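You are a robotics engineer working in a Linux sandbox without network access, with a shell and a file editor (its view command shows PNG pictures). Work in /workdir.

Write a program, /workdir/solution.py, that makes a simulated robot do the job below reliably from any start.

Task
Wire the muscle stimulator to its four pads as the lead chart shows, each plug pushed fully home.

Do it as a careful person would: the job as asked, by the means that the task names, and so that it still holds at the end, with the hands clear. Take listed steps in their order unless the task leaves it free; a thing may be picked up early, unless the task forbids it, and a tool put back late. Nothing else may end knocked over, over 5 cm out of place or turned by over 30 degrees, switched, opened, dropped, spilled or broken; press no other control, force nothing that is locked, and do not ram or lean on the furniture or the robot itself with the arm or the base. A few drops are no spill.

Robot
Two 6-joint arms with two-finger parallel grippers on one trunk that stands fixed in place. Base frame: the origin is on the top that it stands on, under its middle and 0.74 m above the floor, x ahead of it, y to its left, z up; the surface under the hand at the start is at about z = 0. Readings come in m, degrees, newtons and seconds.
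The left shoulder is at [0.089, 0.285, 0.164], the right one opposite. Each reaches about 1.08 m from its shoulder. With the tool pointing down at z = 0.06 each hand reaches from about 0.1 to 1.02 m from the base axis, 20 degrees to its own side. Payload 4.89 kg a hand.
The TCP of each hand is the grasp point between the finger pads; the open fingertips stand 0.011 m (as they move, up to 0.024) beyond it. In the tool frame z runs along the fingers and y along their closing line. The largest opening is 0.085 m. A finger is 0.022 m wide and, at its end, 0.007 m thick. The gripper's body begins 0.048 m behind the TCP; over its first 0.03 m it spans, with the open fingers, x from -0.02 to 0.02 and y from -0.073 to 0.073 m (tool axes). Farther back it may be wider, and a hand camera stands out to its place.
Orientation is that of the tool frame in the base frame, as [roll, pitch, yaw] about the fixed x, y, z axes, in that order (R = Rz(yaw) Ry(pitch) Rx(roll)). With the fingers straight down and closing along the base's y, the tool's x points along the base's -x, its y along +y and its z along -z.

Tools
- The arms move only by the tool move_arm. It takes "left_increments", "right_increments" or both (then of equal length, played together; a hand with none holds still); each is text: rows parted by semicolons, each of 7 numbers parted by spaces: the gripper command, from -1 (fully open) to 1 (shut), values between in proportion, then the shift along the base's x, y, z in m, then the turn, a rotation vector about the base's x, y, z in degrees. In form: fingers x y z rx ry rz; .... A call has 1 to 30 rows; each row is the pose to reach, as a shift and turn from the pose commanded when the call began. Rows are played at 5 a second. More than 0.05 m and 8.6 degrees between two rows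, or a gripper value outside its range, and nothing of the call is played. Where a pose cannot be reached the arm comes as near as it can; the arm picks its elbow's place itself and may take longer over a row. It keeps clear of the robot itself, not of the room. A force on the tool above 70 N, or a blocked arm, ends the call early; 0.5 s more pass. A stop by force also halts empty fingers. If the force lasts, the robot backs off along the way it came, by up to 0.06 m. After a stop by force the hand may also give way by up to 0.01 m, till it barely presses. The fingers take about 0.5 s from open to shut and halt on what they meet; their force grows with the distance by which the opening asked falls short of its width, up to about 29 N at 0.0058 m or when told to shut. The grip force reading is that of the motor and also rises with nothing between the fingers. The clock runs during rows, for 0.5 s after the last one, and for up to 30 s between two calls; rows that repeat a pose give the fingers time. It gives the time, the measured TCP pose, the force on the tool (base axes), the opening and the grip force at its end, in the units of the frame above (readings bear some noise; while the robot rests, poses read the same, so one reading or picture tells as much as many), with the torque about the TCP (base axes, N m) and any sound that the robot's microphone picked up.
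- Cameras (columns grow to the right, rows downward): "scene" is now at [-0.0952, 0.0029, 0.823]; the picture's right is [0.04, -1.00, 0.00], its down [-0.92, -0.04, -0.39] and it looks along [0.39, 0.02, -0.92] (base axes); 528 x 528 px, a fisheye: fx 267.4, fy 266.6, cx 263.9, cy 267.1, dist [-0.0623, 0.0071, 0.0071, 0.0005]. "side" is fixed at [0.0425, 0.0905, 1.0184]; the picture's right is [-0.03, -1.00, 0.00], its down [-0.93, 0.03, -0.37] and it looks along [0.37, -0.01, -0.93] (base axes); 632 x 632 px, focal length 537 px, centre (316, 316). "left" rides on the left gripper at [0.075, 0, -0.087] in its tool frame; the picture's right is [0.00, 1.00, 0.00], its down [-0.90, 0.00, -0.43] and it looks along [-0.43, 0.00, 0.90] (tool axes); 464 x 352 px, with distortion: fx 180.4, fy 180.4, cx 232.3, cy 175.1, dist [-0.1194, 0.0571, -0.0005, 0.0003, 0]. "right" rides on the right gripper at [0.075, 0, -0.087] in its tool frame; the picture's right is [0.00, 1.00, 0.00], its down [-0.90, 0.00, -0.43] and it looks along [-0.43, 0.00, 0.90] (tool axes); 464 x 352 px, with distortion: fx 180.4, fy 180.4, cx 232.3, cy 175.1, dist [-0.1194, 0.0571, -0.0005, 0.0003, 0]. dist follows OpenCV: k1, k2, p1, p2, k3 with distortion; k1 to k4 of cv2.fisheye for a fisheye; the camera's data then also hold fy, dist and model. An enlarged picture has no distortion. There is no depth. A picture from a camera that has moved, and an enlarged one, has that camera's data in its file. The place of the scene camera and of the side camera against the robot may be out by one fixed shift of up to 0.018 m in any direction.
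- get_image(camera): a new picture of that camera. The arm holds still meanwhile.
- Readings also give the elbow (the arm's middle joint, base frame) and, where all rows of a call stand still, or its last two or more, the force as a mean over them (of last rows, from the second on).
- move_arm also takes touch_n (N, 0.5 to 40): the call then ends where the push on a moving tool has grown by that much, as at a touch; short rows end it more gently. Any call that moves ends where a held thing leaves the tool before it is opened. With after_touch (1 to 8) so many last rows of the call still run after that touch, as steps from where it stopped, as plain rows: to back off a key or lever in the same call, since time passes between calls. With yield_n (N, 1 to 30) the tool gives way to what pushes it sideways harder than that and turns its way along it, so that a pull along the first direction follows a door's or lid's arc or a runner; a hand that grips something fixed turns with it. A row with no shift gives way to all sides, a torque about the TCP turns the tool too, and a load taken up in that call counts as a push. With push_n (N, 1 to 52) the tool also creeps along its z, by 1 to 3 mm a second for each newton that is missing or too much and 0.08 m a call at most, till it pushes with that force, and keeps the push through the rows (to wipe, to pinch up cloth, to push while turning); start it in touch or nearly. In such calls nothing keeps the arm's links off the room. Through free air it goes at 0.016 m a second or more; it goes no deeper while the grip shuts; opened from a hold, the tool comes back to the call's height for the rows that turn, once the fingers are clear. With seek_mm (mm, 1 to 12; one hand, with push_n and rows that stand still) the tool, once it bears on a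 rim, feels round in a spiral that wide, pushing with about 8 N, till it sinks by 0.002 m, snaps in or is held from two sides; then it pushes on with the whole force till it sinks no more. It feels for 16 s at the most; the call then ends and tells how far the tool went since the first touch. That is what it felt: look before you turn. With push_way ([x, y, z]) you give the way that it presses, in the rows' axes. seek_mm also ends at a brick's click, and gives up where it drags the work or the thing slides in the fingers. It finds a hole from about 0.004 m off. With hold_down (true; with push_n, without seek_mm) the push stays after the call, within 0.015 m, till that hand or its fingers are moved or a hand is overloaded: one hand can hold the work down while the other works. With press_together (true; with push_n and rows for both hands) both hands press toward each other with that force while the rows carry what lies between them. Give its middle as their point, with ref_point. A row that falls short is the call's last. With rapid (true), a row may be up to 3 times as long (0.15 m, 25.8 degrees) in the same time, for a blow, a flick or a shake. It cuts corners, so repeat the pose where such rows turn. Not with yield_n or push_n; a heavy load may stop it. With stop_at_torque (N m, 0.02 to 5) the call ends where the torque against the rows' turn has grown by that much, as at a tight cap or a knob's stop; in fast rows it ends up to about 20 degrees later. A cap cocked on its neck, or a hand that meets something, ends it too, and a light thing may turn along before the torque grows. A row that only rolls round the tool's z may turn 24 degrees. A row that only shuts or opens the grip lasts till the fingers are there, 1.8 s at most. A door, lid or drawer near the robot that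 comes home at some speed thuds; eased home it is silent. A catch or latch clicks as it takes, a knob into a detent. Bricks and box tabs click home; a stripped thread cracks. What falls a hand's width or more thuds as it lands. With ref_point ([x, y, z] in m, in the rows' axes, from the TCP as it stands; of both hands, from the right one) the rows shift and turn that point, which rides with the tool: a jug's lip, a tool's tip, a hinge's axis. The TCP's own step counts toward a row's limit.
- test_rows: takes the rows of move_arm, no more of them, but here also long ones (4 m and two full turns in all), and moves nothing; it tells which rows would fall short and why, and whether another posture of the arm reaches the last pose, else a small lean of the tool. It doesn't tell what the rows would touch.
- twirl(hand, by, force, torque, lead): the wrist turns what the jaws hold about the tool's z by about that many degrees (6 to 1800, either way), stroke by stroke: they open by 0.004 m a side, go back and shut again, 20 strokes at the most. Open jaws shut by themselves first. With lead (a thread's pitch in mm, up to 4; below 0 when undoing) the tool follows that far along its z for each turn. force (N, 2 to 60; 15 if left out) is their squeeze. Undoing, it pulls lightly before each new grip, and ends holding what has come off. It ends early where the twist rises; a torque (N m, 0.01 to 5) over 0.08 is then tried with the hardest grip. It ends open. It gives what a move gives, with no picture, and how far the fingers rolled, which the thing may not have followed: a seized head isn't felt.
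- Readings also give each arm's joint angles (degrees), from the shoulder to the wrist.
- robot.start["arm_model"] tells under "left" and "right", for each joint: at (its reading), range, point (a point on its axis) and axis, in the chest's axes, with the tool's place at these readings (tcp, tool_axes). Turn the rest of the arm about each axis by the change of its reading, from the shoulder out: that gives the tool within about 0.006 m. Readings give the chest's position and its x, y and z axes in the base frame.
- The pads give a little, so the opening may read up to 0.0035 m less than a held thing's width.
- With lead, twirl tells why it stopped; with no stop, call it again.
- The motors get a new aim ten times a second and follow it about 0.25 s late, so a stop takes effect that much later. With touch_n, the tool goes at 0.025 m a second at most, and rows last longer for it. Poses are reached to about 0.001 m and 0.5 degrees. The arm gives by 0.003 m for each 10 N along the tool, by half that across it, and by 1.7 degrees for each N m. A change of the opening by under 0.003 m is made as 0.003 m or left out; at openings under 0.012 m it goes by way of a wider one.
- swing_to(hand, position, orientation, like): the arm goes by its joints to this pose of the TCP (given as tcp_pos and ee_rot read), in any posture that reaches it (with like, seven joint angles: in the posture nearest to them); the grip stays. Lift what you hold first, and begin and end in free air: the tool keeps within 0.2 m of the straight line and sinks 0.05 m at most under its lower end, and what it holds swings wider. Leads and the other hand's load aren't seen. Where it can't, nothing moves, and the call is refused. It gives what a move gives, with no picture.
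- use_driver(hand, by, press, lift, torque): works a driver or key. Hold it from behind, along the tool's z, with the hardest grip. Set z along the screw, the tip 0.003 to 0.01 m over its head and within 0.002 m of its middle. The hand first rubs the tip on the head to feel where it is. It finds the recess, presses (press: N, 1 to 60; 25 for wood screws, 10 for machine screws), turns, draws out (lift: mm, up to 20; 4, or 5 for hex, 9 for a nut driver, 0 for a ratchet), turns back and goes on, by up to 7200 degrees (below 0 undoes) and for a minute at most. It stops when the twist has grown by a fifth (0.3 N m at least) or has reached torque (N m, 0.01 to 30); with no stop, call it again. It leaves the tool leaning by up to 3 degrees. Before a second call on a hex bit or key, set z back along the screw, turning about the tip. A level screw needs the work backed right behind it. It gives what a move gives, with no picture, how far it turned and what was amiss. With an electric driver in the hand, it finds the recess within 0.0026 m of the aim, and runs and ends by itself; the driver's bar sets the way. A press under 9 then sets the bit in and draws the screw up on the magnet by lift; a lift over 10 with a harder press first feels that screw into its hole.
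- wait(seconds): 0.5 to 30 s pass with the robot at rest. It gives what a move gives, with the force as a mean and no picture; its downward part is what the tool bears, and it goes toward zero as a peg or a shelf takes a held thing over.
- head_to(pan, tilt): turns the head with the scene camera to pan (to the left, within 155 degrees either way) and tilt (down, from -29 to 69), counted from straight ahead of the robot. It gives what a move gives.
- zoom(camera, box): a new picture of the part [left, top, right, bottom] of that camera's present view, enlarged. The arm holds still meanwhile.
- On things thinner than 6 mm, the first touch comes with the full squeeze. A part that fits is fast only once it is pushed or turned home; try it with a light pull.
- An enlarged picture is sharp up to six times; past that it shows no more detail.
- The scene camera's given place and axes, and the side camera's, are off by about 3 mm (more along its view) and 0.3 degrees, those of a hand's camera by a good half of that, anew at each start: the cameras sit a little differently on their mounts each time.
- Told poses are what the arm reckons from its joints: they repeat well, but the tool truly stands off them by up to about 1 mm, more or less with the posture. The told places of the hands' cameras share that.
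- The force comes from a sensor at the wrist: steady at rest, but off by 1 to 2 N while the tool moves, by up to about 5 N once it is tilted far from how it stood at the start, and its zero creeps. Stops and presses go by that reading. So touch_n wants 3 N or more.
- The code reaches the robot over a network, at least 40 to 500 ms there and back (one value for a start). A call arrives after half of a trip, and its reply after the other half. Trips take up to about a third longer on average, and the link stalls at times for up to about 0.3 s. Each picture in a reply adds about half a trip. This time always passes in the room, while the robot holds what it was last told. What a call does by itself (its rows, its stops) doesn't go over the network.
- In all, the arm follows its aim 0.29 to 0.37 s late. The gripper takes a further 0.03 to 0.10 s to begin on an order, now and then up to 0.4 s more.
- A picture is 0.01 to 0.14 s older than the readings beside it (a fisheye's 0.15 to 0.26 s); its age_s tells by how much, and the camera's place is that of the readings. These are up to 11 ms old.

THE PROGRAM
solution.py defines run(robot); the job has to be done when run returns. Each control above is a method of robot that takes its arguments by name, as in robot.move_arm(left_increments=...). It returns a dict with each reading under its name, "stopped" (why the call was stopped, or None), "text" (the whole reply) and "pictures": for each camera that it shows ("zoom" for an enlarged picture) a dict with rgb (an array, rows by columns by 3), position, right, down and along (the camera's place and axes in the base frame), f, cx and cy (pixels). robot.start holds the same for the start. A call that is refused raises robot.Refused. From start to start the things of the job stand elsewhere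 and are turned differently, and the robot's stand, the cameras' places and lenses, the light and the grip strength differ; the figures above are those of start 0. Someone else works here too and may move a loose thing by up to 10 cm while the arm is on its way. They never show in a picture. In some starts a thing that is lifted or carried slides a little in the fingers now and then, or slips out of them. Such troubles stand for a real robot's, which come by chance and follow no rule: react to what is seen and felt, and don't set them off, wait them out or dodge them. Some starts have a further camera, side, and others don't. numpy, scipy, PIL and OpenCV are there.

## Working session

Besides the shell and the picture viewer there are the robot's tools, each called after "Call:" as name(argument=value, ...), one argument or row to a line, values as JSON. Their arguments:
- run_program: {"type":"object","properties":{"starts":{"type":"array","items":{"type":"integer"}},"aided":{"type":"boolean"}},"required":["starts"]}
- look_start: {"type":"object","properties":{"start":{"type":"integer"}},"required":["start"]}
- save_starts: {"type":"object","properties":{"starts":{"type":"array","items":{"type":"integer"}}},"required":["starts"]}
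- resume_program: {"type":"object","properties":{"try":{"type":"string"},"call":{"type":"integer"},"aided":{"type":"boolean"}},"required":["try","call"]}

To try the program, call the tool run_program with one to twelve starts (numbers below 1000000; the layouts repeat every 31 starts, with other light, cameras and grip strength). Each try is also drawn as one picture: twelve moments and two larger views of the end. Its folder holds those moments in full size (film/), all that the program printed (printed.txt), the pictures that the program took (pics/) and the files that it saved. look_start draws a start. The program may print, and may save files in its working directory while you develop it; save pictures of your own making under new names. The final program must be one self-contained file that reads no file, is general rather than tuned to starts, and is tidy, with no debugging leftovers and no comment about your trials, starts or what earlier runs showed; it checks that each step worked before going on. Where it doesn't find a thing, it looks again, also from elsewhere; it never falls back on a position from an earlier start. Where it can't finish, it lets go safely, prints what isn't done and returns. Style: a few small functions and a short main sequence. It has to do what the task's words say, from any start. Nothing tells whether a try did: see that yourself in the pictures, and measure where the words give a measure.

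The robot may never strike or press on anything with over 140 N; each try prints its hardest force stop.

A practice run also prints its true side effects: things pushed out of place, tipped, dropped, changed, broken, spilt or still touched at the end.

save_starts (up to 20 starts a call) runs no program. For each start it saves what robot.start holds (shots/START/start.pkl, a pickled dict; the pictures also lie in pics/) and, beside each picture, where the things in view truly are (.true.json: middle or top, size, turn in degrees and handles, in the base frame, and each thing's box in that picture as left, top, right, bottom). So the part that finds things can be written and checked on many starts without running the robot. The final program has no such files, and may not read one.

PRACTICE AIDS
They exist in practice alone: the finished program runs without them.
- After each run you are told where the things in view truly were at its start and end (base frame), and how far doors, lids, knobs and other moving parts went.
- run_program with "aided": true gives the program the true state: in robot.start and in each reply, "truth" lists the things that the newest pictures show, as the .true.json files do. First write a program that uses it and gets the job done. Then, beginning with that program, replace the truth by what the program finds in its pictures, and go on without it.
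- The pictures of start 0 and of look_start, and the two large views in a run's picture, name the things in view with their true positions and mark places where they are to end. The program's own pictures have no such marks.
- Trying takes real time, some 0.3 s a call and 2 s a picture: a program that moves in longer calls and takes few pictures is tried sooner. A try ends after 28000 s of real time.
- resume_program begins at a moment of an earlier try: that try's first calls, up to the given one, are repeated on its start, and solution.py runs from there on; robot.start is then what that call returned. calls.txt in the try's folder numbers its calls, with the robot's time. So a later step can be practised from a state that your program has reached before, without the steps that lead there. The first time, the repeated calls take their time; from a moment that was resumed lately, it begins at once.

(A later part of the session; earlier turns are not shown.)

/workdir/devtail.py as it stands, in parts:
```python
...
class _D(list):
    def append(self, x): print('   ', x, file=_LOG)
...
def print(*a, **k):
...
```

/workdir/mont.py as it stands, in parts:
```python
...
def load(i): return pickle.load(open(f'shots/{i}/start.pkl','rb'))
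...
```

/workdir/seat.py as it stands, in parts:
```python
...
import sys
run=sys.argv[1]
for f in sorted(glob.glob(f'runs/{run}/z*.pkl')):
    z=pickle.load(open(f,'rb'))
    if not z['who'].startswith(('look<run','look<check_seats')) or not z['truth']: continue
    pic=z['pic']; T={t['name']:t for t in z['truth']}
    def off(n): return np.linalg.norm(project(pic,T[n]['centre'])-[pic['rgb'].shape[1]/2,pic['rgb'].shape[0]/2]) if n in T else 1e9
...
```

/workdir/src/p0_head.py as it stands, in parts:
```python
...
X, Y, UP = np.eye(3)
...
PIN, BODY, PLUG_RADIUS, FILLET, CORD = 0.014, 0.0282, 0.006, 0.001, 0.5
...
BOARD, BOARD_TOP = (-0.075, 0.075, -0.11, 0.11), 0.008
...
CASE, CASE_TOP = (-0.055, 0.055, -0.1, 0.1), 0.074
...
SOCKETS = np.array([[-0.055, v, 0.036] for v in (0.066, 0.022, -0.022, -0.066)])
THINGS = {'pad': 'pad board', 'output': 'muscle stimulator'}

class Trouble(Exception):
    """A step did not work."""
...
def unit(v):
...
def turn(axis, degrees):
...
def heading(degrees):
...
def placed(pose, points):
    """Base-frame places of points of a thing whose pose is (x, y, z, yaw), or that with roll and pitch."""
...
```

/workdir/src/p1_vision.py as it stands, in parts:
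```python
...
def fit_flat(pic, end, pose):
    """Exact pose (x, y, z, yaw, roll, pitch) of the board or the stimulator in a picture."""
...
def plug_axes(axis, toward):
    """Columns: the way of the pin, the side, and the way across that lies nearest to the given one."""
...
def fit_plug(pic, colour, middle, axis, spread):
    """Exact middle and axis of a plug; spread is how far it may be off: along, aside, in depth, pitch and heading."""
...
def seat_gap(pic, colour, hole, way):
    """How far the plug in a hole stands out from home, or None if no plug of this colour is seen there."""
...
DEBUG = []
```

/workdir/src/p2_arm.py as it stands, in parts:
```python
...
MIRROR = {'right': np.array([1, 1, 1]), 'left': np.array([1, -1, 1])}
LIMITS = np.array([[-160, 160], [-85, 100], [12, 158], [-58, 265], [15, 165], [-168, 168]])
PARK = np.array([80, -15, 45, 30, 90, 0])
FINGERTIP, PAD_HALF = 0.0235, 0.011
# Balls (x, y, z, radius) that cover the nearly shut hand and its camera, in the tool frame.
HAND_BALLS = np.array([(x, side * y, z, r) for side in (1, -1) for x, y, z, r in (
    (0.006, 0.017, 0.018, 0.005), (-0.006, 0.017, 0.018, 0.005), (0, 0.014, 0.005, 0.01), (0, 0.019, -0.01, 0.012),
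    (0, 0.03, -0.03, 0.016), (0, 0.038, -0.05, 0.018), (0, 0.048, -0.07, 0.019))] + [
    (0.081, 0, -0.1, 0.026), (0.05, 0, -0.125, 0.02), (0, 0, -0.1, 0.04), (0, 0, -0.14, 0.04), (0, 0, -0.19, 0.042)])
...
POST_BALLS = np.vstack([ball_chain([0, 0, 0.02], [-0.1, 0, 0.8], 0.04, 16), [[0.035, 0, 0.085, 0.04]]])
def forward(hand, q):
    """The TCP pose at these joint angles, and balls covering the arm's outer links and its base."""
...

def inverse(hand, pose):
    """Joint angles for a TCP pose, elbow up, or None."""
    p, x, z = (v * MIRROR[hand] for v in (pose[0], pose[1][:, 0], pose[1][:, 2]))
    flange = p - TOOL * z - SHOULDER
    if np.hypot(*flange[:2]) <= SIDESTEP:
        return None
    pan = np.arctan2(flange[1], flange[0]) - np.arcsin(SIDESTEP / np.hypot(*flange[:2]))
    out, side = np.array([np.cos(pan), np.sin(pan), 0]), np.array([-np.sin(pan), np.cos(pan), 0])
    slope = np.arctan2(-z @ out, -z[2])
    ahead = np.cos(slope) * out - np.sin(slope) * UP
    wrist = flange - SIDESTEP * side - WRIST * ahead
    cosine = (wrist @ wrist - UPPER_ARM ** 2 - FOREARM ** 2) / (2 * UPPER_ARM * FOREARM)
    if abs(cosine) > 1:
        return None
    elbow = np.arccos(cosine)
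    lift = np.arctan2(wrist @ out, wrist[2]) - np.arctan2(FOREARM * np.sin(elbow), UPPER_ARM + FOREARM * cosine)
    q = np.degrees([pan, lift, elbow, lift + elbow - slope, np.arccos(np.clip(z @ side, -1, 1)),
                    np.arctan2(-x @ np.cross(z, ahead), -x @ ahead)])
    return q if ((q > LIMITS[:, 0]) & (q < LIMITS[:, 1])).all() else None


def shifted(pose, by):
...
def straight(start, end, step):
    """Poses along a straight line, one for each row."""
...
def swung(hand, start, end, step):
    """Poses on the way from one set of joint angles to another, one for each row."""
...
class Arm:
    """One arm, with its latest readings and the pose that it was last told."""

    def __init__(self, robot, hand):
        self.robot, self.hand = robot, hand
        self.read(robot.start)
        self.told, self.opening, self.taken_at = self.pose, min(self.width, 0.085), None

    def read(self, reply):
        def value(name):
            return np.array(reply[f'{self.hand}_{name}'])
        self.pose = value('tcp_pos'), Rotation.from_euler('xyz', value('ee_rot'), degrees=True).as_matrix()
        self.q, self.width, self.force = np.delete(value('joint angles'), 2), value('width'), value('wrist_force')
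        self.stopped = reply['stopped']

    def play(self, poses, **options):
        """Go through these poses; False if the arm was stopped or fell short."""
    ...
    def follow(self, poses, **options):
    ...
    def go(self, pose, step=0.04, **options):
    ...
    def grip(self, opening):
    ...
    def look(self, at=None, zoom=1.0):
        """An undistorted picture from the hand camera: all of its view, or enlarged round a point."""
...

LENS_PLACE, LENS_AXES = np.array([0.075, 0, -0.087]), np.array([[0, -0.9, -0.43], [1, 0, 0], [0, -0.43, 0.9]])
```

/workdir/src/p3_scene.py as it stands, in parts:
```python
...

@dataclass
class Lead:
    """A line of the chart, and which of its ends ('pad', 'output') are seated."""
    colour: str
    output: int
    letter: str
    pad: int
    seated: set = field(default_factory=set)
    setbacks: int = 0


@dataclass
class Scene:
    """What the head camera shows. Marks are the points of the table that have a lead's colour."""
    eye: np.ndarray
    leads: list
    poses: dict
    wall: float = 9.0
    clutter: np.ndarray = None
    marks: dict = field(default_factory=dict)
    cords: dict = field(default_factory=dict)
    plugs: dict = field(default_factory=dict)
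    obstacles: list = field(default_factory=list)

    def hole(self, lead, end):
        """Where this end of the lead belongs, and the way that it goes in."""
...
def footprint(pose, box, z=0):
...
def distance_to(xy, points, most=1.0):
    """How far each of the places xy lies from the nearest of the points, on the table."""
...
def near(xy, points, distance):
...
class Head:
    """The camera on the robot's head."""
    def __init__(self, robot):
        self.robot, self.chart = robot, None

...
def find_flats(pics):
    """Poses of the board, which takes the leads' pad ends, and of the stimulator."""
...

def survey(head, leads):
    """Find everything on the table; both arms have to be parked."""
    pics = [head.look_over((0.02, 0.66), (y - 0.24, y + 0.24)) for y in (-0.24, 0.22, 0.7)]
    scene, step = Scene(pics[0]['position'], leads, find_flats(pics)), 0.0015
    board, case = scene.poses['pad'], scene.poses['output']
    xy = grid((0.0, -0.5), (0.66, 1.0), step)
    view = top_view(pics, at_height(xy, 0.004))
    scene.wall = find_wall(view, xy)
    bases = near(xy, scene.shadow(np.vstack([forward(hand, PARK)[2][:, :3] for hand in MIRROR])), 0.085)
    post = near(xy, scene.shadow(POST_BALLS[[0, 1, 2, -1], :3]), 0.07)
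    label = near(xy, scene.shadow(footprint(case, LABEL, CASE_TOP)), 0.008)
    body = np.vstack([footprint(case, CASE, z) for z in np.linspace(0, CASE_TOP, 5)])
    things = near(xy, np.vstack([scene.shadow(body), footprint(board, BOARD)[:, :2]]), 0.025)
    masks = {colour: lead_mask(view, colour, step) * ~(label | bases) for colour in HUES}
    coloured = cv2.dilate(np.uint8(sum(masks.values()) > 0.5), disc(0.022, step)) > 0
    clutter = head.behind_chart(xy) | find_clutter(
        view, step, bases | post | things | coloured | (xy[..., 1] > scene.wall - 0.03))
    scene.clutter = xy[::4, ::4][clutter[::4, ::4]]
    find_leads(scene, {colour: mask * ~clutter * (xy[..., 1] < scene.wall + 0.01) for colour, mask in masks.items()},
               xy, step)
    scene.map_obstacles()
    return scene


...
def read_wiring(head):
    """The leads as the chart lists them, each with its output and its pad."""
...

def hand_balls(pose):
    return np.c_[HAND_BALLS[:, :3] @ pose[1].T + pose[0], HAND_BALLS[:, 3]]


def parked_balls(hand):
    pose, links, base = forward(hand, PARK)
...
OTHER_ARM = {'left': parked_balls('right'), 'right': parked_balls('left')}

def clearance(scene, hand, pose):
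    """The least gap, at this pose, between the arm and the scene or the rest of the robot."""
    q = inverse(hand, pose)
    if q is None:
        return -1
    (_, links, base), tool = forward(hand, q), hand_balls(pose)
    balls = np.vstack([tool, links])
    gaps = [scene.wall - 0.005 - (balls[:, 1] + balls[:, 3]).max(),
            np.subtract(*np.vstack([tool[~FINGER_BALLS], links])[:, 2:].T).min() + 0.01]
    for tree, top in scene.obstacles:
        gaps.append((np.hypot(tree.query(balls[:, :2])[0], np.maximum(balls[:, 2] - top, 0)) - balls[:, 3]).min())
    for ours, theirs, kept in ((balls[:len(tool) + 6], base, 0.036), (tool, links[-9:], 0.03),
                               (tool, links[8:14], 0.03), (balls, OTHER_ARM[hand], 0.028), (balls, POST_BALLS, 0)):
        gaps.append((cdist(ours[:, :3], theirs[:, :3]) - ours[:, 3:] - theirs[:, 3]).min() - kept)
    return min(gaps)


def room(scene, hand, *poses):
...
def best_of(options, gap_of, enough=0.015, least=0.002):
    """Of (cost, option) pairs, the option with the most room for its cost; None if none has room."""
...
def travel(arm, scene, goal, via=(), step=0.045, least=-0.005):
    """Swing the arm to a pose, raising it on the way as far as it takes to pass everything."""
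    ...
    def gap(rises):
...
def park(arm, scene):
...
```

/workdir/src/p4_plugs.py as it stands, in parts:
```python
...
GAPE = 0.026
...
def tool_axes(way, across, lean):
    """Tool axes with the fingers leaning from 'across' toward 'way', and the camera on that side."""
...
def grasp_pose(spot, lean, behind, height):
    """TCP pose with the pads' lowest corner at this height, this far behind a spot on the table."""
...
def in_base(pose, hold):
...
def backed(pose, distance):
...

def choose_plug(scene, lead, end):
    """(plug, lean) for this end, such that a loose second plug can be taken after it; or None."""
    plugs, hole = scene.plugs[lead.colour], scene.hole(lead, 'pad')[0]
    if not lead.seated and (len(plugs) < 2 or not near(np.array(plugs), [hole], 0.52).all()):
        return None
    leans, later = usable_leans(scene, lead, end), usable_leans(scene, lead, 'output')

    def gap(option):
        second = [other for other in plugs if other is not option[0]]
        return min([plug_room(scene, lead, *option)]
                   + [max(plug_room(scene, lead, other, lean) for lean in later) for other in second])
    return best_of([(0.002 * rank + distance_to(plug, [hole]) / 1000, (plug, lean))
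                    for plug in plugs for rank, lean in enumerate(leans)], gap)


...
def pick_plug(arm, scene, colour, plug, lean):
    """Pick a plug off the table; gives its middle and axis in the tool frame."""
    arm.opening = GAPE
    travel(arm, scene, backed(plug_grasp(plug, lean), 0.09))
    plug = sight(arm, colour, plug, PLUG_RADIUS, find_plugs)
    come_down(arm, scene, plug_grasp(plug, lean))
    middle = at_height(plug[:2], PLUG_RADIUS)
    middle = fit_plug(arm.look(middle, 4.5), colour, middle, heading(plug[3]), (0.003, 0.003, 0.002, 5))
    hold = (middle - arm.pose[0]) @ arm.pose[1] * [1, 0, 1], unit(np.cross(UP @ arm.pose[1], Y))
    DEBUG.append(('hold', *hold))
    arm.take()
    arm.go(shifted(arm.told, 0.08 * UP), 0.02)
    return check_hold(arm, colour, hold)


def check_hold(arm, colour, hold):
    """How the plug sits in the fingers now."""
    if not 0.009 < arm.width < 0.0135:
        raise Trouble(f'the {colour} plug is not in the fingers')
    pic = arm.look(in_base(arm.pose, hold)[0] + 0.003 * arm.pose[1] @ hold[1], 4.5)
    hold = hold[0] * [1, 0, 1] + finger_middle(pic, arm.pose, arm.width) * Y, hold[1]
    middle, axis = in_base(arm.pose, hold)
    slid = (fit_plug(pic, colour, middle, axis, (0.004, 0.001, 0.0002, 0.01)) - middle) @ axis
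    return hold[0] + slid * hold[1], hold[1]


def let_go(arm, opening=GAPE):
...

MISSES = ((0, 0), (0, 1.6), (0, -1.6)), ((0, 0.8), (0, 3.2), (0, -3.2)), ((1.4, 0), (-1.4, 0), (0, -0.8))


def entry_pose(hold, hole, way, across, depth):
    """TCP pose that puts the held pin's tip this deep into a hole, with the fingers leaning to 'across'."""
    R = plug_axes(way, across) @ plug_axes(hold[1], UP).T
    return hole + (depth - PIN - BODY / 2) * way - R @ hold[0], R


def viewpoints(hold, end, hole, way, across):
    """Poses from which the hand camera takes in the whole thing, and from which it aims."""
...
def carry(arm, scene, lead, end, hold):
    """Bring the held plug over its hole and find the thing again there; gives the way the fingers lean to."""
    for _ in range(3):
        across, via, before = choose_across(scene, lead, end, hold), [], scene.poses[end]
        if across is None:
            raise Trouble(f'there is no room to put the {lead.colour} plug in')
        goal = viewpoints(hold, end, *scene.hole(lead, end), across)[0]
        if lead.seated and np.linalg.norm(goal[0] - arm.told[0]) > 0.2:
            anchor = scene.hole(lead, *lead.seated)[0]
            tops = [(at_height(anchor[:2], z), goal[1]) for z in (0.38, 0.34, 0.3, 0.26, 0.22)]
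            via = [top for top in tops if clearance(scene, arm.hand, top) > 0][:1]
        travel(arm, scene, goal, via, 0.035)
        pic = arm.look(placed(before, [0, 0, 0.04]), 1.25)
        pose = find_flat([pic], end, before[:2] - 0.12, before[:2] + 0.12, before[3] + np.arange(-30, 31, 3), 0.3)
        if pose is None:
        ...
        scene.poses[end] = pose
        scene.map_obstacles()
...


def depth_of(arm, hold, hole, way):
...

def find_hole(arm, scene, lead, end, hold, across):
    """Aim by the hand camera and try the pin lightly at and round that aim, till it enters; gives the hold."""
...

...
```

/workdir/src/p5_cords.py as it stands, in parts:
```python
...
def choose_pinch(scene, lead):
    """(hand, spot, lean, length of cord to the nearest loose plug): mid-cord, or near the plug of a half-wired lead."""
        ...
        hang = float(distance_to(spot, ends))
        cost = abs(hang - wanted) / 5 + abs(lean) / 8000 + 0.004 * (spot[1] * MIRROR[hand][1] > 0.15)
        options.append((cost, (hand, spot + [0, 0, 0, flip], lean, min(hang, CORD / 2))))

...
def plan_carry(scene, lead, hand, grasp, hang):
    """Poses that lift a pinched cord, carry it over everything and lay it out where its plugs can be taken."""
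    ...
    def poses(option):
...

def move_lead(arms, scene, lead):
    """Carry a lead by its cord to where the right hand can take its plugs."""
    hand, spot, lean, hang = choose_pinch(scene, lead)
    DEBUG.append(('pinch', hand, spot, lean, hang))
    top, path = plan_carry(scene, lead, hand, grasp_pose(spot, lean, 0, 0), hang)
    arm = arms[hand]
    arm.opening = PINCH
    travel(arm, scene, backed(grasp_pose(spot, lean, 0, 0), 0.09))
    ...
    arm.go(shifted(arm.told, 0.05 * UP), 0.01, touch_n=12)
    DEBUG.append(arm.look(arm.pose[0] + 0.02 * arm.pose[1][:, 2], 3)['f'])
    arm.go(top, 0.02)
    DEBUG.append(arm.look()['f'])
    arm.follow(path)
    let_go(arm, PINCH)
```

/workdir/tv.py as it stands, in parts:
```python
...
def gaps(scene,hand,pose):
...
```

```bash
cd /workdir; python - <<'E'
import pickle,glob
for f in sorted(glob.glob('runs/018_start11/z*.pkl'))[14:36]:
    z=pickle.load(open(f,'rb')); print(f[-8:-4],z['who'],[t['name'][:9] for t in z['truth'] or []])
E
```

```text
z015 look<wire_end<work ['red lead', 'red plug', 'red plug', 'blue lead', 'blue plug', 'blue plug', 'yellow le', 'yellow pl', 'yellow pl', 'green lea', 'green plu', 'green plu', 'pad board', 'muscle st', 'lead char', 'yellow ba']
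z016 look<look_over<survey ['red lead', 'red plug', 'red plug', 'blue lead', 'blue plug', 'blue plug', 'yellow le', 'yellow pl', 'yellow pl', 'green lea', 'green plu', 'green plu']
z017 look<look_over<survey ['red lead', 'red plug', 'red plug', 'blue lead', 'blue plug', 'blue plug', 'yellow le', 'yellow pl', 'yellow pl', 'green lea', 'green plu', 'green plu']
z018 look<look_over<survey ['red lead', 'red plug', 'red plug', 'blue lead', 'blue plug', 'blue plug', 'yellow le', 'yellow pl', 'yellow pl', 'green lea', 'green plu', 'green plu']
z019 look<run<run ['red lead', 'red plug', 'red plug', 'blue lead', 'blue plug', 'blue plug', 'yellow le', 'yellow pl', 'yellow pl', 'green lea', 'green plu', 'green plu']
z020 look<sight<pick_plug ['red lead', 'red plug', 'red plug', 'blue lead', 'blue plug', 'blue plug', 'yellow le', 'yellow pl', 'yellow pl', 'green lea', 'green plu', 'green plu', 'pad board', 'yellow ba', 'clear tub', 'green bal']
z021 look<pick_plug<wire_end ['red lead', 'red plug', 'red plug', 'blue lead', 'blue plug', 'blue plug', 'yellow le', 'yellow pl', 'yellow pl', 'green lea', 'green plu', 'green plu', 'pad board', 'yellow ba', 'clear tub', 'green bal']
z022 look<check_hold<pick_plug ['red lead', 'red plug', 'red plug', 'blue lead', 'blue plug', 'blue plug', 'yellow le', 'yellow pl', 'yellow pl', 'green lea', 'green plu', 'green plu', 'pad board', 'yellow ba', 'clear tub', 'green bal']
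z023 look<carry<wire_end ['red lead', 'red plug', 'red plug', 'blue lead', 'blue plug', 'blue plug', 'yellow le', 'yellow pl', 'yellow pl', 'green lea', 'green plu', 'green plu', 'muscle st', 'pad board', 'lead char']
z024 look<find_hole<wire_end ['red lead', 'red plug', 'red plug', 'blue lead', 'blue plug', 'blue plug', 'yellow le', 'yellow pl', 'yellow pl', 'green lea', 'green plu', 'green plu', 'muscle st', 'pad board', 'lead char']
z025 look<check_hold<find_hole ['red lead', 'red plug', 'red plug', 'blue lead', 'blue plug', 'blue plug', 'yellow le', 'yellow pl', 'yellow pl', 'green lea', 'green plu', 'green plu', 'muscle st', 'pad board', 'lead char']
z026 look<wire_end<work ['red lead', 'red plug', 'red plug', 'blue lead', 'blue plug', 'blue plug', 'yellow le', 'yellow pl', 'yellow pl', 'green lea', 'green plu', 'green plu', 'muscle st', 'pad board', 'lead char']
z027 look<look_over<survey ['red lead', 'red plug', 'red plug', 'blue lead', 'blue plug', 'blue plug', 'yellow le', 'yellow pl', 'yellow pl', 'green lea', 'green plu', 'green plu']
z028 look<look_over<survey ['red lead', 'red plug', 'red plug', 'blue lead', 'blue plug', 'blue plug', 'yellow le', 'yellow pl', 'yellow pl', 'green lea', 'green plu', 'green plu']
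z029 look<look_over<survey ['red lead', 'red plug', 'red plug', 'blue lead', 'blue plug', 'blue plug', 'yellow le', 'yellow pl', 'yellow pl', 'green lea', 'green plu', 'green plu']
z030 look<run<run ['red lead', 'red plug', 'red plug', 'blue lead', 'blue plug', 'blue plug', 'yellow le', 'yellow pl', 'yellow pl', 'green lea', 'green plu', 'green plu']
z031 look<run<run ['red lead', 'red plug', 'red plug', 'blue lead', 'blue plug', 'blue plug', 'yellow le', 'yellow pl', 'yellow pl', 'green lea', 'green plu', 'green plu']
z032 look<sight<move_lead ['red lead', 'red plug', 'red plug', 'blue lead', 'blue plug', 'blue plug', 'yellow le', 'yellow pl', 'yellow pl', 'green lea', 'green plu', 'green plu', 'clear tub', 'clear tub', 'clear tub', 'leaflet']
z033 look<move_lead<work ['red lead', 'red plug', 'red plug', 'blue lead', 'blue plug', 'blue plug', 'yellow le', 'yellow pl', 'yellow pl', 'green lea', 'green plu', 'green plu', 'clear tub', 'clear tub', 'clear tub', 'peg drain']
z034 look<move_lead<work ['red lead', 'red plug', 'red plug', 'blue lead', 'blue plug', 'blue plug', 'yellow le', 'yellow pl', 'yellow pl', 'green lea', 'green plu', 'green plu']
z035 look<look_over<survey ['red lead', 'red plug', 'red plug', 'blue lead', 'blue plug', 'blue plug', 'yellow le', 'yellow pl', 'yellow pl', 'green lea', 'green plu', 'green plu']
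z036 look<look_over<survey ['red lead', 'red plug', 'red plug', 'blue lead', 'blue plug', 'blue plug', 'yellow le', 'yellow pl', 'yellow pl', 'green lea', 'green plu', 'green plu']
```

```bash
cd /workdir; python - <<'E'
s=open('seat.py').read()
s=s.replace("run=sys.argv[1]\n","run=sys.argv[1]; T={}\n").replace("    if not z['who']","    T.update({t['name']:t for t in z['truth'] or []})\n    if not z['who']").replace("pic=z['pic']; T={t['name']:t for t in z['truth']}","pic=z['pic']")
open('seat.py','w').write(s)
E
python seat.py 018_start11
```

```text
z019 pad 0.9 r 0.76 -0.2/0.0    b 0.04 -/-         y 0.00 -/-         g 0.00 -/-         [12.4] [0. 0.]
z030 pad 0.92 r 0.78 -0.2/0.0    b 0.03 -/-         y 0.00 -/-         g 0.00 -/-         [12.4] [0. 0.]
z031 out 1.0 r 0.51 8.0/9.5     b 0.00 -/-         y 0.05 -/-         g 0.00 -/-         [14.] [ 0.6 -0.1]
z038 pad 0.93 r 0.74 -0.5/0.0    b 0.03 -/-         y 0.00 -/-         g 0.00 -/-         [11.9] [0. 0.]
z039 out 1.0 r 0.51 8.0/9.5     b 0.00 -/-         y 0.05 -/-         g 0.00 -/-         [14.] [ 0.6 -0.1]
z050 pad 0.86 r 0.77 -0.2/0.0    b 0.80 0.5/0.0     y 0.00 -/-         g 0.00 -/-         [11.8] [0.1 0. ]
z051 out 1.0 r 0.50 8.0/8.5     b 0.00 -/-         y 0.05 -/-         g 0.00 -/-         [14.] [ 0.6 -0.1]
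z062 pad 0.85 r 0.78 -0.2/0.0    b 0.81 0.5/0.0     y 0.00 -/-         g 0.00 -/-         [12.4] [0.1 0. ]
z063 out 1.0 r 0.50 7.8/7.8     b 0.92 4.8/5.8     y 0.04 -/-         g 0.00 -/-         [13.9] [ 0.6 -0.1]
z070 pad 0.85 r 0.79 -0.2/0.0    b 0.80 0.5/0.0     y 0.00 -/-         g 0.00 -/-         [12.4] [0.1 0. ]
z071 out 1.0 r 0.50 7.8/7.8     b 0.92 4.8/5.8     y 0.06 -/-         g 0.00 -/-         [14.] [ 0.6 -0.1]
z082 pad 0.78 r 0.78 -0.2/0.0    b 0.58 0.0/0.0     y 0.73 -0.7/0.0    g 0.00 -/-         [12.1] [ 0.1 -0.1]
z083 out 1.0 r 0.50 7.8/7.8     b 0.91 5.0/5.8     y 0.03 -/-         g 0.00 -/-         [14.] [ 0.6 -0.1]
z094 pad 0.75 r 0.77 0.0/0.0     b 0.76 0.3/0.0     y 0.74 -0.5/0.0    g 0.00 -/-         [11.5] [ 0.1 -0.1]
z095 out 0.99 r 0.49 7.8/8.3     b 0.91 4.5/4.8     y 0.63 4.5/5.3     g 0.00 -/-         [13.8] [ 0.6 -0.1]
z102 pad 0.75 r 0.74 0.3/0.0     b 0.75 0.3/0.0     y 0.75 -0.5/0.0    g 0.00 -/-         [12.1] [ 0.1 -0.1]
z103 out 0.99 r 0.50 7.5/-       b 0.78 5.5/-       y 0.80 5.3/10.0    g 0.00 -/-         [12.9] [0. 0.]
z108 pad 0.76 r 0.76 0.3/0.0     b 0.75 0.3/0.0     y 0.74 -0.5/0.0    g 0.00 -/-         [12.2] [ 0.1 -0.1]
z109 out 0.99 r 0.50 7.5/-       b 0.79 5.5/-       y 0.82 5.0/10.0    g 0.00 -/-         [12.8] [ 0. -0.]
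z114 pad 0.76 r 0.77 0.0/0.0     b 0.76 0.3/0.0     y 0.74 -0.5/0.0    g 0.00 -/-         [12.1] [ 0.1 -0.1]
z115 out 0.99 r 0.51 7.5/-       b 0.79 5.5/-       y 0.81 5.3/10.0    g 0.00 -/-         [12.8] [ 0. -0.]
z122 pad 0.76 r 0.75 0.0/0.0     b 0.75 0.3/0.0     y 0.74 -0.5/0.0    g 0.00 -/-         [12.1] [ 0.2 -0. ]
z123 out 0.99 r 0.51 7.5/-       b 0.79 5.5/-       y 0.82 5.0/10.0    g 0.00 -/-         [12.9] [ 0. -0.]
z134 pad 0.68 r 0.73 0.3/0.0     b 0.75 0.3/0.0     y 0.76 -0.2/0.0    g 0.60 -0.7/0.0    [12.1] [ 0.1 -0.1]
z135 out 0.99 r 0.51 7.5/8.8     b 0.85 5.5/6.3     y 0.81 5.3/5.8     g 0.00 -/-         [12.8] [ 0. -0.]
```

```bash
cd /workdir; python - <<'E'
s=open('src/p2_arm.py').read()
s=s.replace('''def inverse(hand, pose):''','''def hand_balls(pose):
    return np.c_[HAND_BALLS[:, :3] @ pose[1].T + pose[0], HAND_BALLS[:, 3]]


def inverse(hand, pose):''')
s=s.replace('''        self.stopped = reply['stopped']
''','''        self.stopped = reply['stopped']
        self.balls = np.vstack([hand_balls(self.pose), *forward(self.hand, self.q)[1:]])
''')
s=s.replace('''"""One arm, with its latest readings and the pose that it was last told."""''','''"""One arm, with its latest readings, balls that cover it and the pose that it was last told."""''')
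s=s.replace("PARK = np.array","OTHER = {'right': 'left', 'left': 'right'}\nPARK = np.array")
s=s.replace('''

LENS_PLACE, LENS_AXES = np.array([0.075, 0, -0.087]), np.array([[0, -0.9, -0.43], [1, 0, 0], [0, -0.43, 0.9]])
''','')
s=s.replace("FINGERTIP, PAD_HALF = 0.0235, 0.011\n","FINGERTIP, PAD_HALF = 0.0235, 0.011\nLENS_PLACE, LENS_AXES = np.array([0.075, 0, -0.087]), np.array([[0, -0.9, -0.43], [1, 0, 0], [0, -0.43, 0.9]])\n")
open('src/p2_arm.py','w').write(s)

s=open('src/p3_scene.py').read()
a=s.index('@dataclass\nclass Lead'); b=s.index('    poses: dict\n')
s=s[:a]+'''@dataclass
class Lead:
    """A line of the chart. Each end ('pad', 'output') that was put in is noted with how it was held, and its gap."""
    colour: str
    output: int
    letter: str
    pad: int
    seated: dict = field(default_factory=dict)
    gaps: dict = field(default_factory=dict)
    setbacks: list = field(default_factory=list)

    def undone(self):
        return [end for end in THINGS if self.gaps.get(end, PIN) > HOME]


@dataclass
class Scene:
    """What the head camera shows. Marks are the points of the table that have a lead's colour."""
    eye: np.ndarray
    arms: dict
    leads: list
'''+s[b:]
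s=s.replace('''def survey(head, leads):''','''def check_seats(head, scene, end):
    """Measure how deep the plugs at this end sit; those that are gone count as loose again."""
    pose, box = scene.poses[end], BOARD if end == 'pad' else (-0.12, 0.06, -0.11, 0.11)
    pic = head.look(footprint(pose, box, 0.04))
    scene.poses[end] = fit_flat(pic, end, pose)
    for lead in scene.leads:
        if end in lead.seated:
            lead.gaps[end] = seat_gap(pic, lead.colour, *scene.hole(lead, end))
            if lead.gaps[end] is None:
                del lead.gaps[end], lead.seated[end]
    scene.poses[end] = pose


def survey(head, arms, leads):''')
s=s.replace("Scene(pics[0]['position'], leads, find_flats(pics)), 0.0015\n","""Scene(pics[0]['position'], arms, leads, find_flats(pics)), 0.0015
    for end in THINGS:
        if any(end in lead.seated for lead in leads):
            check_seats(head, scene, end)
""")
s=s.replace("""    scene.clutter = xy[::4, ::4][clutter[::4, ::4]]
""","""    if head.first_clutter is None:
        head.first_clutter = clutter
    scene.clutter = xy[::4, ::4][(clutter | head.first_clutter)[::4, ::4]]
""")
s=s.replace("self.robot, self.chart = robot, None","self.robot, self.lens, self.chart, self.first_clutter = robot, None, None, None")
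a=s.index('def hand_balls'); b=s.index('def clearance')
s=s[:a]+s[b:]
s=s.replace("(tool, links[8:14], 0.03), (balls, OTHER_ARM[hand], 0.028), (balls, POST_BALLS, 0)):","(tool, links[8:14], 0.03), (balls, scene.arms[OTHER[hand]].balls, 0.028),\n                               (balls, POST_BALLS, 0)):")
open('src/p3_scene.py','w').write(s)

s=open('src/p0_head.py').read()
s=s.replace("THINGS = {","HOME = 0.002\nTHINGS = {")
open('src/p0_head.py','w').write(s)

s=open('src/p4_plugs.py').read()
s=s.replace('''    middle = fit_plug(arm.look(middle, 4.5), colour, middle, heading(plug[3]), (0.003, 0.003, 0.002, 5))
    hold = (middle - arm.pose[0]) @ arm.pose[1] * [1, 0, 1], unit(np.cross(UP @ arm.pose[1], Y))
''','''    middle, axis = fit_plug(arm.look(middle, 4.5), colour, middle, heading(plug[3]), (0.003, 0.003, 0.003, 5, 3))
    hold = (middle - arm.pose[0]) @ arm.pose[1] * [1, 0, 1], unit(axis @ arm.pose[1] * [1, 0, 1])
''')
s=s.replace("(0.004, 0.001, 0.0002, 0.01)) - middle)","(0.004, 0.001, 0.0002, 0.1, 0.1))[0] - middle)")
s=s.replace('''    return best_of([(0.002 * rank + distance_to(plug, [hole]) / 1000, (plug, lean))
                    for plug in plugs for rank, lean in enumerate(leans)], gap)
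''','''    return best_of([(0.002 * rank + distance_to(plug, [hole]) / 1000 + 0.004 * setbacks_at(lead, plug), (plug, lean))
                    for plug in plugs for rank, lean in enumerate(leans) if setbacks_at(lead, plug) < 2], gap)
''')
s=s.replace('''def choose_plug(''','''def setbacks_at(lead, spot):
    return sum(near(spot, [other], 0.025) for other in lead.setbacks)


def choose_plug(''')
a=s.index('MISSES = '); b=s.index('def entry_pose')
s=s[:a]+'''MISSES = (0, 0), (0, 1.6), (0, -1.6), (1.5, 0), (-1.5, 0), (0, 3.2), (0, -3.2)


'''+s[b:]
a=s.index('def find_hole')
s=s[:a]+'''def take_aim(arm, scene, lead, end, hold, across):
    """Measure the thing from close by; gives its hole and the way in."""
    hole, way = scene.hole(lead, end)
    arm.go(viewpoints(hold, end, hole, way, across)[1], 0.03)
    middle = hole if end == 'pad' else placed(scene.poses[end], [0.01, 0, CASE_TOP])
    scene.poses[end] = fit_flat(arm.look(middle, 2 if end == 'pad' else 1.5), end, scene.poses[end])
    return scene.hole(lead, end)


def brace(scene, lead):
    """Hold the stimulator down with the left hand, clear of the right one as that pushes."""
    arm, case, options = scene.arms['left'], scene.poses['output'], []
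    for beside, side, lean, yaw in product((0.03, 0.055), range(0, 151, 30), (20, 35, 50), range(-90, 91, 45)):
        spot = placed(case, [0.03, min(SOCKETS[lead.output, 1] + beside, 0.08), CASE_TOP + 0.015])
        R = turn(heading(side + 90), lean) @ tool_axes(heading(yaw), -UP, 0)
        options.append((lean / 20000 + beside / 25, (spot - FINGERTIP * R[:, 2], R)))
    pose = best_of(options, lambda pose: room(scene, 'left', pose, backed(pose, 0.05),
                                              shifted(pose, -0.026 * heading(case[3]))), 0.01, -0.005)
    if pose is None:
        raise Trouble('there is no room to hold the stimulator')
    arm.opening = 0.004
    travel(arm, scene, backed(pose, 0.05))
    arm.go(pose, 0.02)
    free = arm.force[2]
    arm.play([arm.told] * 10, push_n=22, push_way=[0, 0, -1], hold_down=True)
    if arm.force[2] - free < 12:
        raise Trouble('the left hand does not bear on the stimulator')


def unbrace(scene):
    arm = scene.arms['left']
    if arm.pose[0][2] < 0.2:
        clear = shifted(arm.pose, 0.015 * UP)
        arm.follow([clear] + straight(clear, backed(clear, 0.05), 0.03))
        park(arm, scene)


def find_hole(arm, hold, hole, way, across):
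    """Try the pin lightly at and round the aim; True once it enters."""
    for miss in MISSES:
        aim = hole + plug_axes(way, across)[:, 1:] @ miss / 1000
        arm.follow([entry_pose(hold, aim, way, across, -0.003)])
        arm.play(straight(arm.told, entry_pose(hold, aim, way, across, 0.008), 0.0016), touch_n=10)
        DEBUG.append(('peck', miss, round(float(depth_of(arm, hold, hole, way)) * 1e3, 1), hold))
        if depth_of(arm, hold, hole, way) > 0.004:
            return True
        arm.follow([entry_pose(hold, aim, way, across, -0.005)])
    return False


def push_home(arm, hold, hole, way):
    """Push the entered plug on, then ease off."""
    left = PIN - depth_of(arm, hold, hole, way)
    arm.play(straight(arm.pose, shifted(arm.pose, (left + 0.006) * way), 0.006))
    DEBUG.append(('pushed', round(float(depth_of(arm, hold, hole, way)) * 1e3, 1), round(float(arm.force @ way), 1)))
    arm.play([shifted(arm.pose, -0.0005 * way)])
    DEBUG.append(('resid', (in_base(arm.pose, hold)[0] + BODY / 2 * in_base(arm.pose, hold)[1] - hole) @ plug_axes(way, arm.pose[1][:, 2]) * 1e3))
    DEBUG.append(arm.look(in_base(arm.pose, hold)[0], 4.5)['f'])


def plug_in(scene, lead, plug, lean):
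    """Pick up a plug and put it into the lead's next hole."""
    arm, end = scene.arms['right'], lead.undone()[0]
    hold = pick_plug(arm, scene, lead.colour, plug, lean)
    across = carry(arm, scene, lead, end, hold)
    for _ in range(2):
        hole, way = take_aim(arm, scene, lead, end, hold, across)
        hold = check_hold(arm, lead.colour, hold)
        before = entry_pose(hold, hole, way, across, -0.012)
        above = shifted(before, 0.068 * UP * (end == 'output'))
        arm.follow(straight(arm.told, above, 0.03) + straight(above, before, 0.025))
        if end == 'output':
            brace(scene, lead)
        if find_hole(arm, hold, hole, way, across):
            push_home(arm, hold, hole, way)
            lead.seated[end] = hold, across
            return let_go(arm)
        arm.go(before)
        unbrace(scene)
        arm.go(above, 0.025)
    raise Trouble(f'the {lead.colour} plug does not enter its hole')


def push_again(scene, lead, end):
    """Take hold of a plug that stands out of its hole, and push it home."""
    arm, (hold, _) = scene.arms['right'], lead.seated[end]
    arm.opening = GAPE
    across = carry(arm, scene, lead, end, hold)
    hole, way = take_aim(arm, scene, lead, end, hold, across)
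    grasp = entry_pose(hold, hole, way, across, PIN - lead.gaps[end])
    arm.go(backed(grasp, 0.04), 0.03)
    arm.go(grasp, 0.005, touch_n=8)
    arm.grip(0)
    if end == 'output':
        brace(scene, lead)
    push_home(arm, hold, hole, way)
    let_go(arm)


'''
s=s.replace('''        if lead.seated and np.linalg.norm(goal[0] - arm.told[0]) > 0.2:
''','''        if lead.seated and arm.taken_at is not None and np.linalg.norm(goal[0] - arm.told[0]) > 0.2:
''')
open('src/p4_plugs.py','w').write(s)
E
cat > src/p6_main.py <<'E'
# ---------------------------------------------------------------- the job

def urgency(scene, lead):
    """Half-wired leads come first, then those that lie before the sockets, then the rest from the right."""
    marks = scene.marks[lead.colour]
    in_the_way = near(marks, footprint(scene.poses['output'], (-0.18, -0.05, -0.11, 0.11)), 0.005).sum() > 50
    left = not len(marks) or marks[:, 1].mean() > scene.poses['pad'][1] + 0.1
    return len(lead.setbacks) // 3, not lead.seated, not in_the_way, left, lead.output


def plan_step(scene, lead):
    """What to do next for a lead: the place that is concerned, the action and its further arguments."""
    end = lead.undone()[0]
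    if end in lead.seated:
        return scene.hole(lead, end)[0], push_again, [end]
    if choice := choose_plug(scene, lead, end):
        return choice[0], plug_in, choice
    hand, spot, lean, hang = choose_pinch(scene, lead)
    DEBUG.append(('pinch', hand, spot, lean, hang))
    return spot, move_lead, (hand, spot, lean, plan_carry(scene, lead, hand, grasp_pose(spot, lean, 0, 0), hang))


def withdraw(scene):
    """Put back what a hand still holds, and park both arms."""
    unbrace(scene)
    for arm in scene.arms.values():
        if arm.taken_at is not None:
            with suppress(Trouble):
                arm.play(straight(arm.told, shifted(arm.told, 0.03 * UP), 0.02))
                travel(arm, scene, shifted(arm.taken_at, 0.04 * UP), step=0.03)
                arm.play(straight(arm.told, shifted(arm.taken_at, 0.003 * UP), 0.005), touch_n=6)
        if arm.opening == 0 or arm.pose[0][2] < 0.1:
            let_go(arm)
        if abs(arm.q - PARK).max() > 3:
            park(arm, scene)


def take_step(scene):
    """Do one step for the most urgent lead that allows one."""
    for lead in sorted((lead for lead in scene.leads if lead.undone()), key=lambda lead: urgency(scene, lead)):
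        try:
            place, action, arguments = plan_step(scene, lead)
        except Trouble as trouble:
            print(f'{lead.colour} lead: {trouble}')
            continue
        DEBUG.append(('work', lead.colour, lead.undone()[0], action.__name__, place, arguments[-1] if action is plug_in else ''))
        try:
            action(scene, lead, *arguments)
        except Trouble as trouble:
            print(f'{lead.colour} lead: {trouble}')
            lead.setbacks.append(place[:2])
        return withdraw(scene)
    raise Trouble('no lead can be worked on')


def clear_the_view(arms):
    """Raise both arms, then swing them to where they are parked."""
    for arm in arms.values():
        arm.opening = GAPE
        arm.play(swung(arm.hand, arm.q, np.r_[arm.q[0], PARK[1:]], 0.045))
    for arm in arms.values():
        arm.play(swung(arm.hand, arm.q, PARK, 0.045))


def run(robot):
    arms, head, leads = {hand: Arm(robot, hand) for hand in MIRROR}, Head(robot), []
    pans = [0, 15, -15, 30, 0, 8]
    clear_the_view(arms)
    head.aim(pans.pop(0))
    for _ in range(DEV_STEPS):
        try:
            leads = leads or read_wiring(head)
            scene = survey(head, arms, leads)
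            if not any(lead.undone() for lead in leads):
                return
            take_step(scene)
        except Trouble as trouble:
            print(trouble)
            if not pans:
                break
            head.aim(pans.pop(0))
    print('Not done:', [(lead.colour, lead.undone()) for lead in leads])


DEV_STEPS = 24


E
python - <<'E'
s=open('/workdir/src/p5_cords.py').read()
s=s.replace("""        cost = abs(hang - wanted) / 5 + abs(lean) / 8000 + 0.004 * (spot[1] * MIRROR[hand][1] > 0.15)
""","""        cost = (abs(hang - wanted) / 5 + abs(lean) / 4000 + 0.004 * (spot[1] * MIRROR[hand][1] > 0.15)
                + 0.02 * setbacks_at(lead, spot))
""")
s=s.replace('''def move_lead(arms, scene, lead):
    """Carry a lead by its cord to where the right hand can take its plugs."""
    hand, spot, lean, hang = choose_pinch(scene, lead)
    DEBUG.append(('pinch', hand, spot, lean, hang))
    top, path = plan_carry(scene, lead, hand, grasp_pose(spot, lean, 0, 0), hang)
    arm = arms[hand]
''','''def move_lead(scene, lead, hand, spot, lean, plan):
    """Carry a lead by its cord to where the right hand can take its plugs."""
    arm, (top, path) = scene.arms[hand], plan
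''')
s=s.replace('''    DEBUG.append(arm.look(arm.pose[0] + 0.02 * arm.pose[1][:, 2], 3)['f'])
    arm.go(top, 0.02)
    DEBUG.append(arm.look()['f'])
''','''    if not 0.0012 < arm.width < 0.0135:
        raise Trouble(f'the {lead.colour} cord is not in the fingers')
    arm.go(top, 0.02)
''')
open('/workdir/src/p5_cords.py','w').write(s)
E
sed -n 30,80p src/p5_cords.py
```

```text
    return choice


def landings(scene, lead, hang):
    """(cost, place) pairs: free places for the plugs of a lead whose cord is laid out along the place's heading."""
    hard = np.vstack([scene.clutter, POST_BALLS[[0, -1], :2]]
                     + [footprint(scene.poses[end], box)[:, :2] for end, box in (('pad', BOARD), ('output', CASE))])
    soft = np.vstack([marks for colour, marks in scene.marks.items() if colour != lead.colour])
    xy = grid((0.12, -0.34), (0.5, 0.3), 0.02).reshape(-1, 2)
    far = distance_to(xy, scene.hole(lead, 'pad')[:1])
    for yaw in range(-90, 91, 15):
        line = xy[:, None] + np.linspace(-0.035, hang + 0.02, 10)[:, None] * heading(yaw)[:2]
        gaps = [distance_to(line, points, 0.1) for points in (hard, soft)]
        plugs, cord = np.minimum(*gaps)[:, :3].min(1), gaps[0].min(1)
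        costs = (np.maximum(0.075 - plugs, 0) + np.maximum(0.05 - cord, 0) / 2 + np.maximum(far - 0.25, 0) / 10
                 + np.maximum(0.04 - gaps[1], 0).mean(1) / 3 + abs(yaw) / 30000)
        for k in np.flatnonzero((plugs > 0.035) & (cord > 0.015) & (far < 0.42)):
            yield costs[k], np.r_[xy[k], 0, yaw]


def plan_carry(scene, lead, hand, grasp, hang):
    """Poses that lift a pinched cord, carry it over everything and lay it out where its plugs can be taken."""
    height = hang + 0.17 if lead.seated else min(CORD - hang + 0.19, 0.52)
    top = next(pose for z in (height, height - 0.06, 0.35) if inverse(hand, pose := shifted(grasp, z * UP)) is not None)
    leans = {end: usable_leans(scene, lead, end) for end in THINGS if end not in lead.seated}
    anchors = [scene.hole(lead, end)[0] for end in lead.seated]

    def poses(option):
        place, side = option
        R, way = tool_axes(heading(place[3] + side), -UP, 0), heading(place[3])
        corners = [top, (at_height(place[:2], top[0][2]), R), (at_height(place[:2], hang + 0.05), R),
                   (at_height(place[:2], FINGERTIP + 0.006) + (hang + 0.04) * way, R)]
        return [pose for a, b in zip(corners, corners[1:]) for pose in straight(a, b, 0.025)]

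    def gap(option):
        plugs = [option[0] + [*side * heading(option[0][3] + 90), 180] for side in (-0.025, 0.025)]
        gaps = [max(room(scene, 'right', *(backed(plug_grasp(plug, lean), distance) for distance in (0, 0.09)))
                    for lean in leans[end]) for plug in plugs for end in leans]
        if min(gaps) < 0:
            return -1
        path = poses(option)
        slack = [CORD - hang - 0.04 - np.linalg.norm(pose[0] - anchor) for pose in path for anchor in anchors]
        return min(*gaps, room(scene, hand, *path[::-2]), *slack)
    options = sorted(landings(scene, lead, hang), key=lambda pair: pair[0])[:400]
    choice = best_of([(cost, (place, side)) for cost, place in options for side in (90, -90)], gap)
    if choice is None:
        raise Trouble(f'there is no free place for the {lead.colour} lead')
    DEBUG.append(('landing', choice))
    return top, poses(choice)
```

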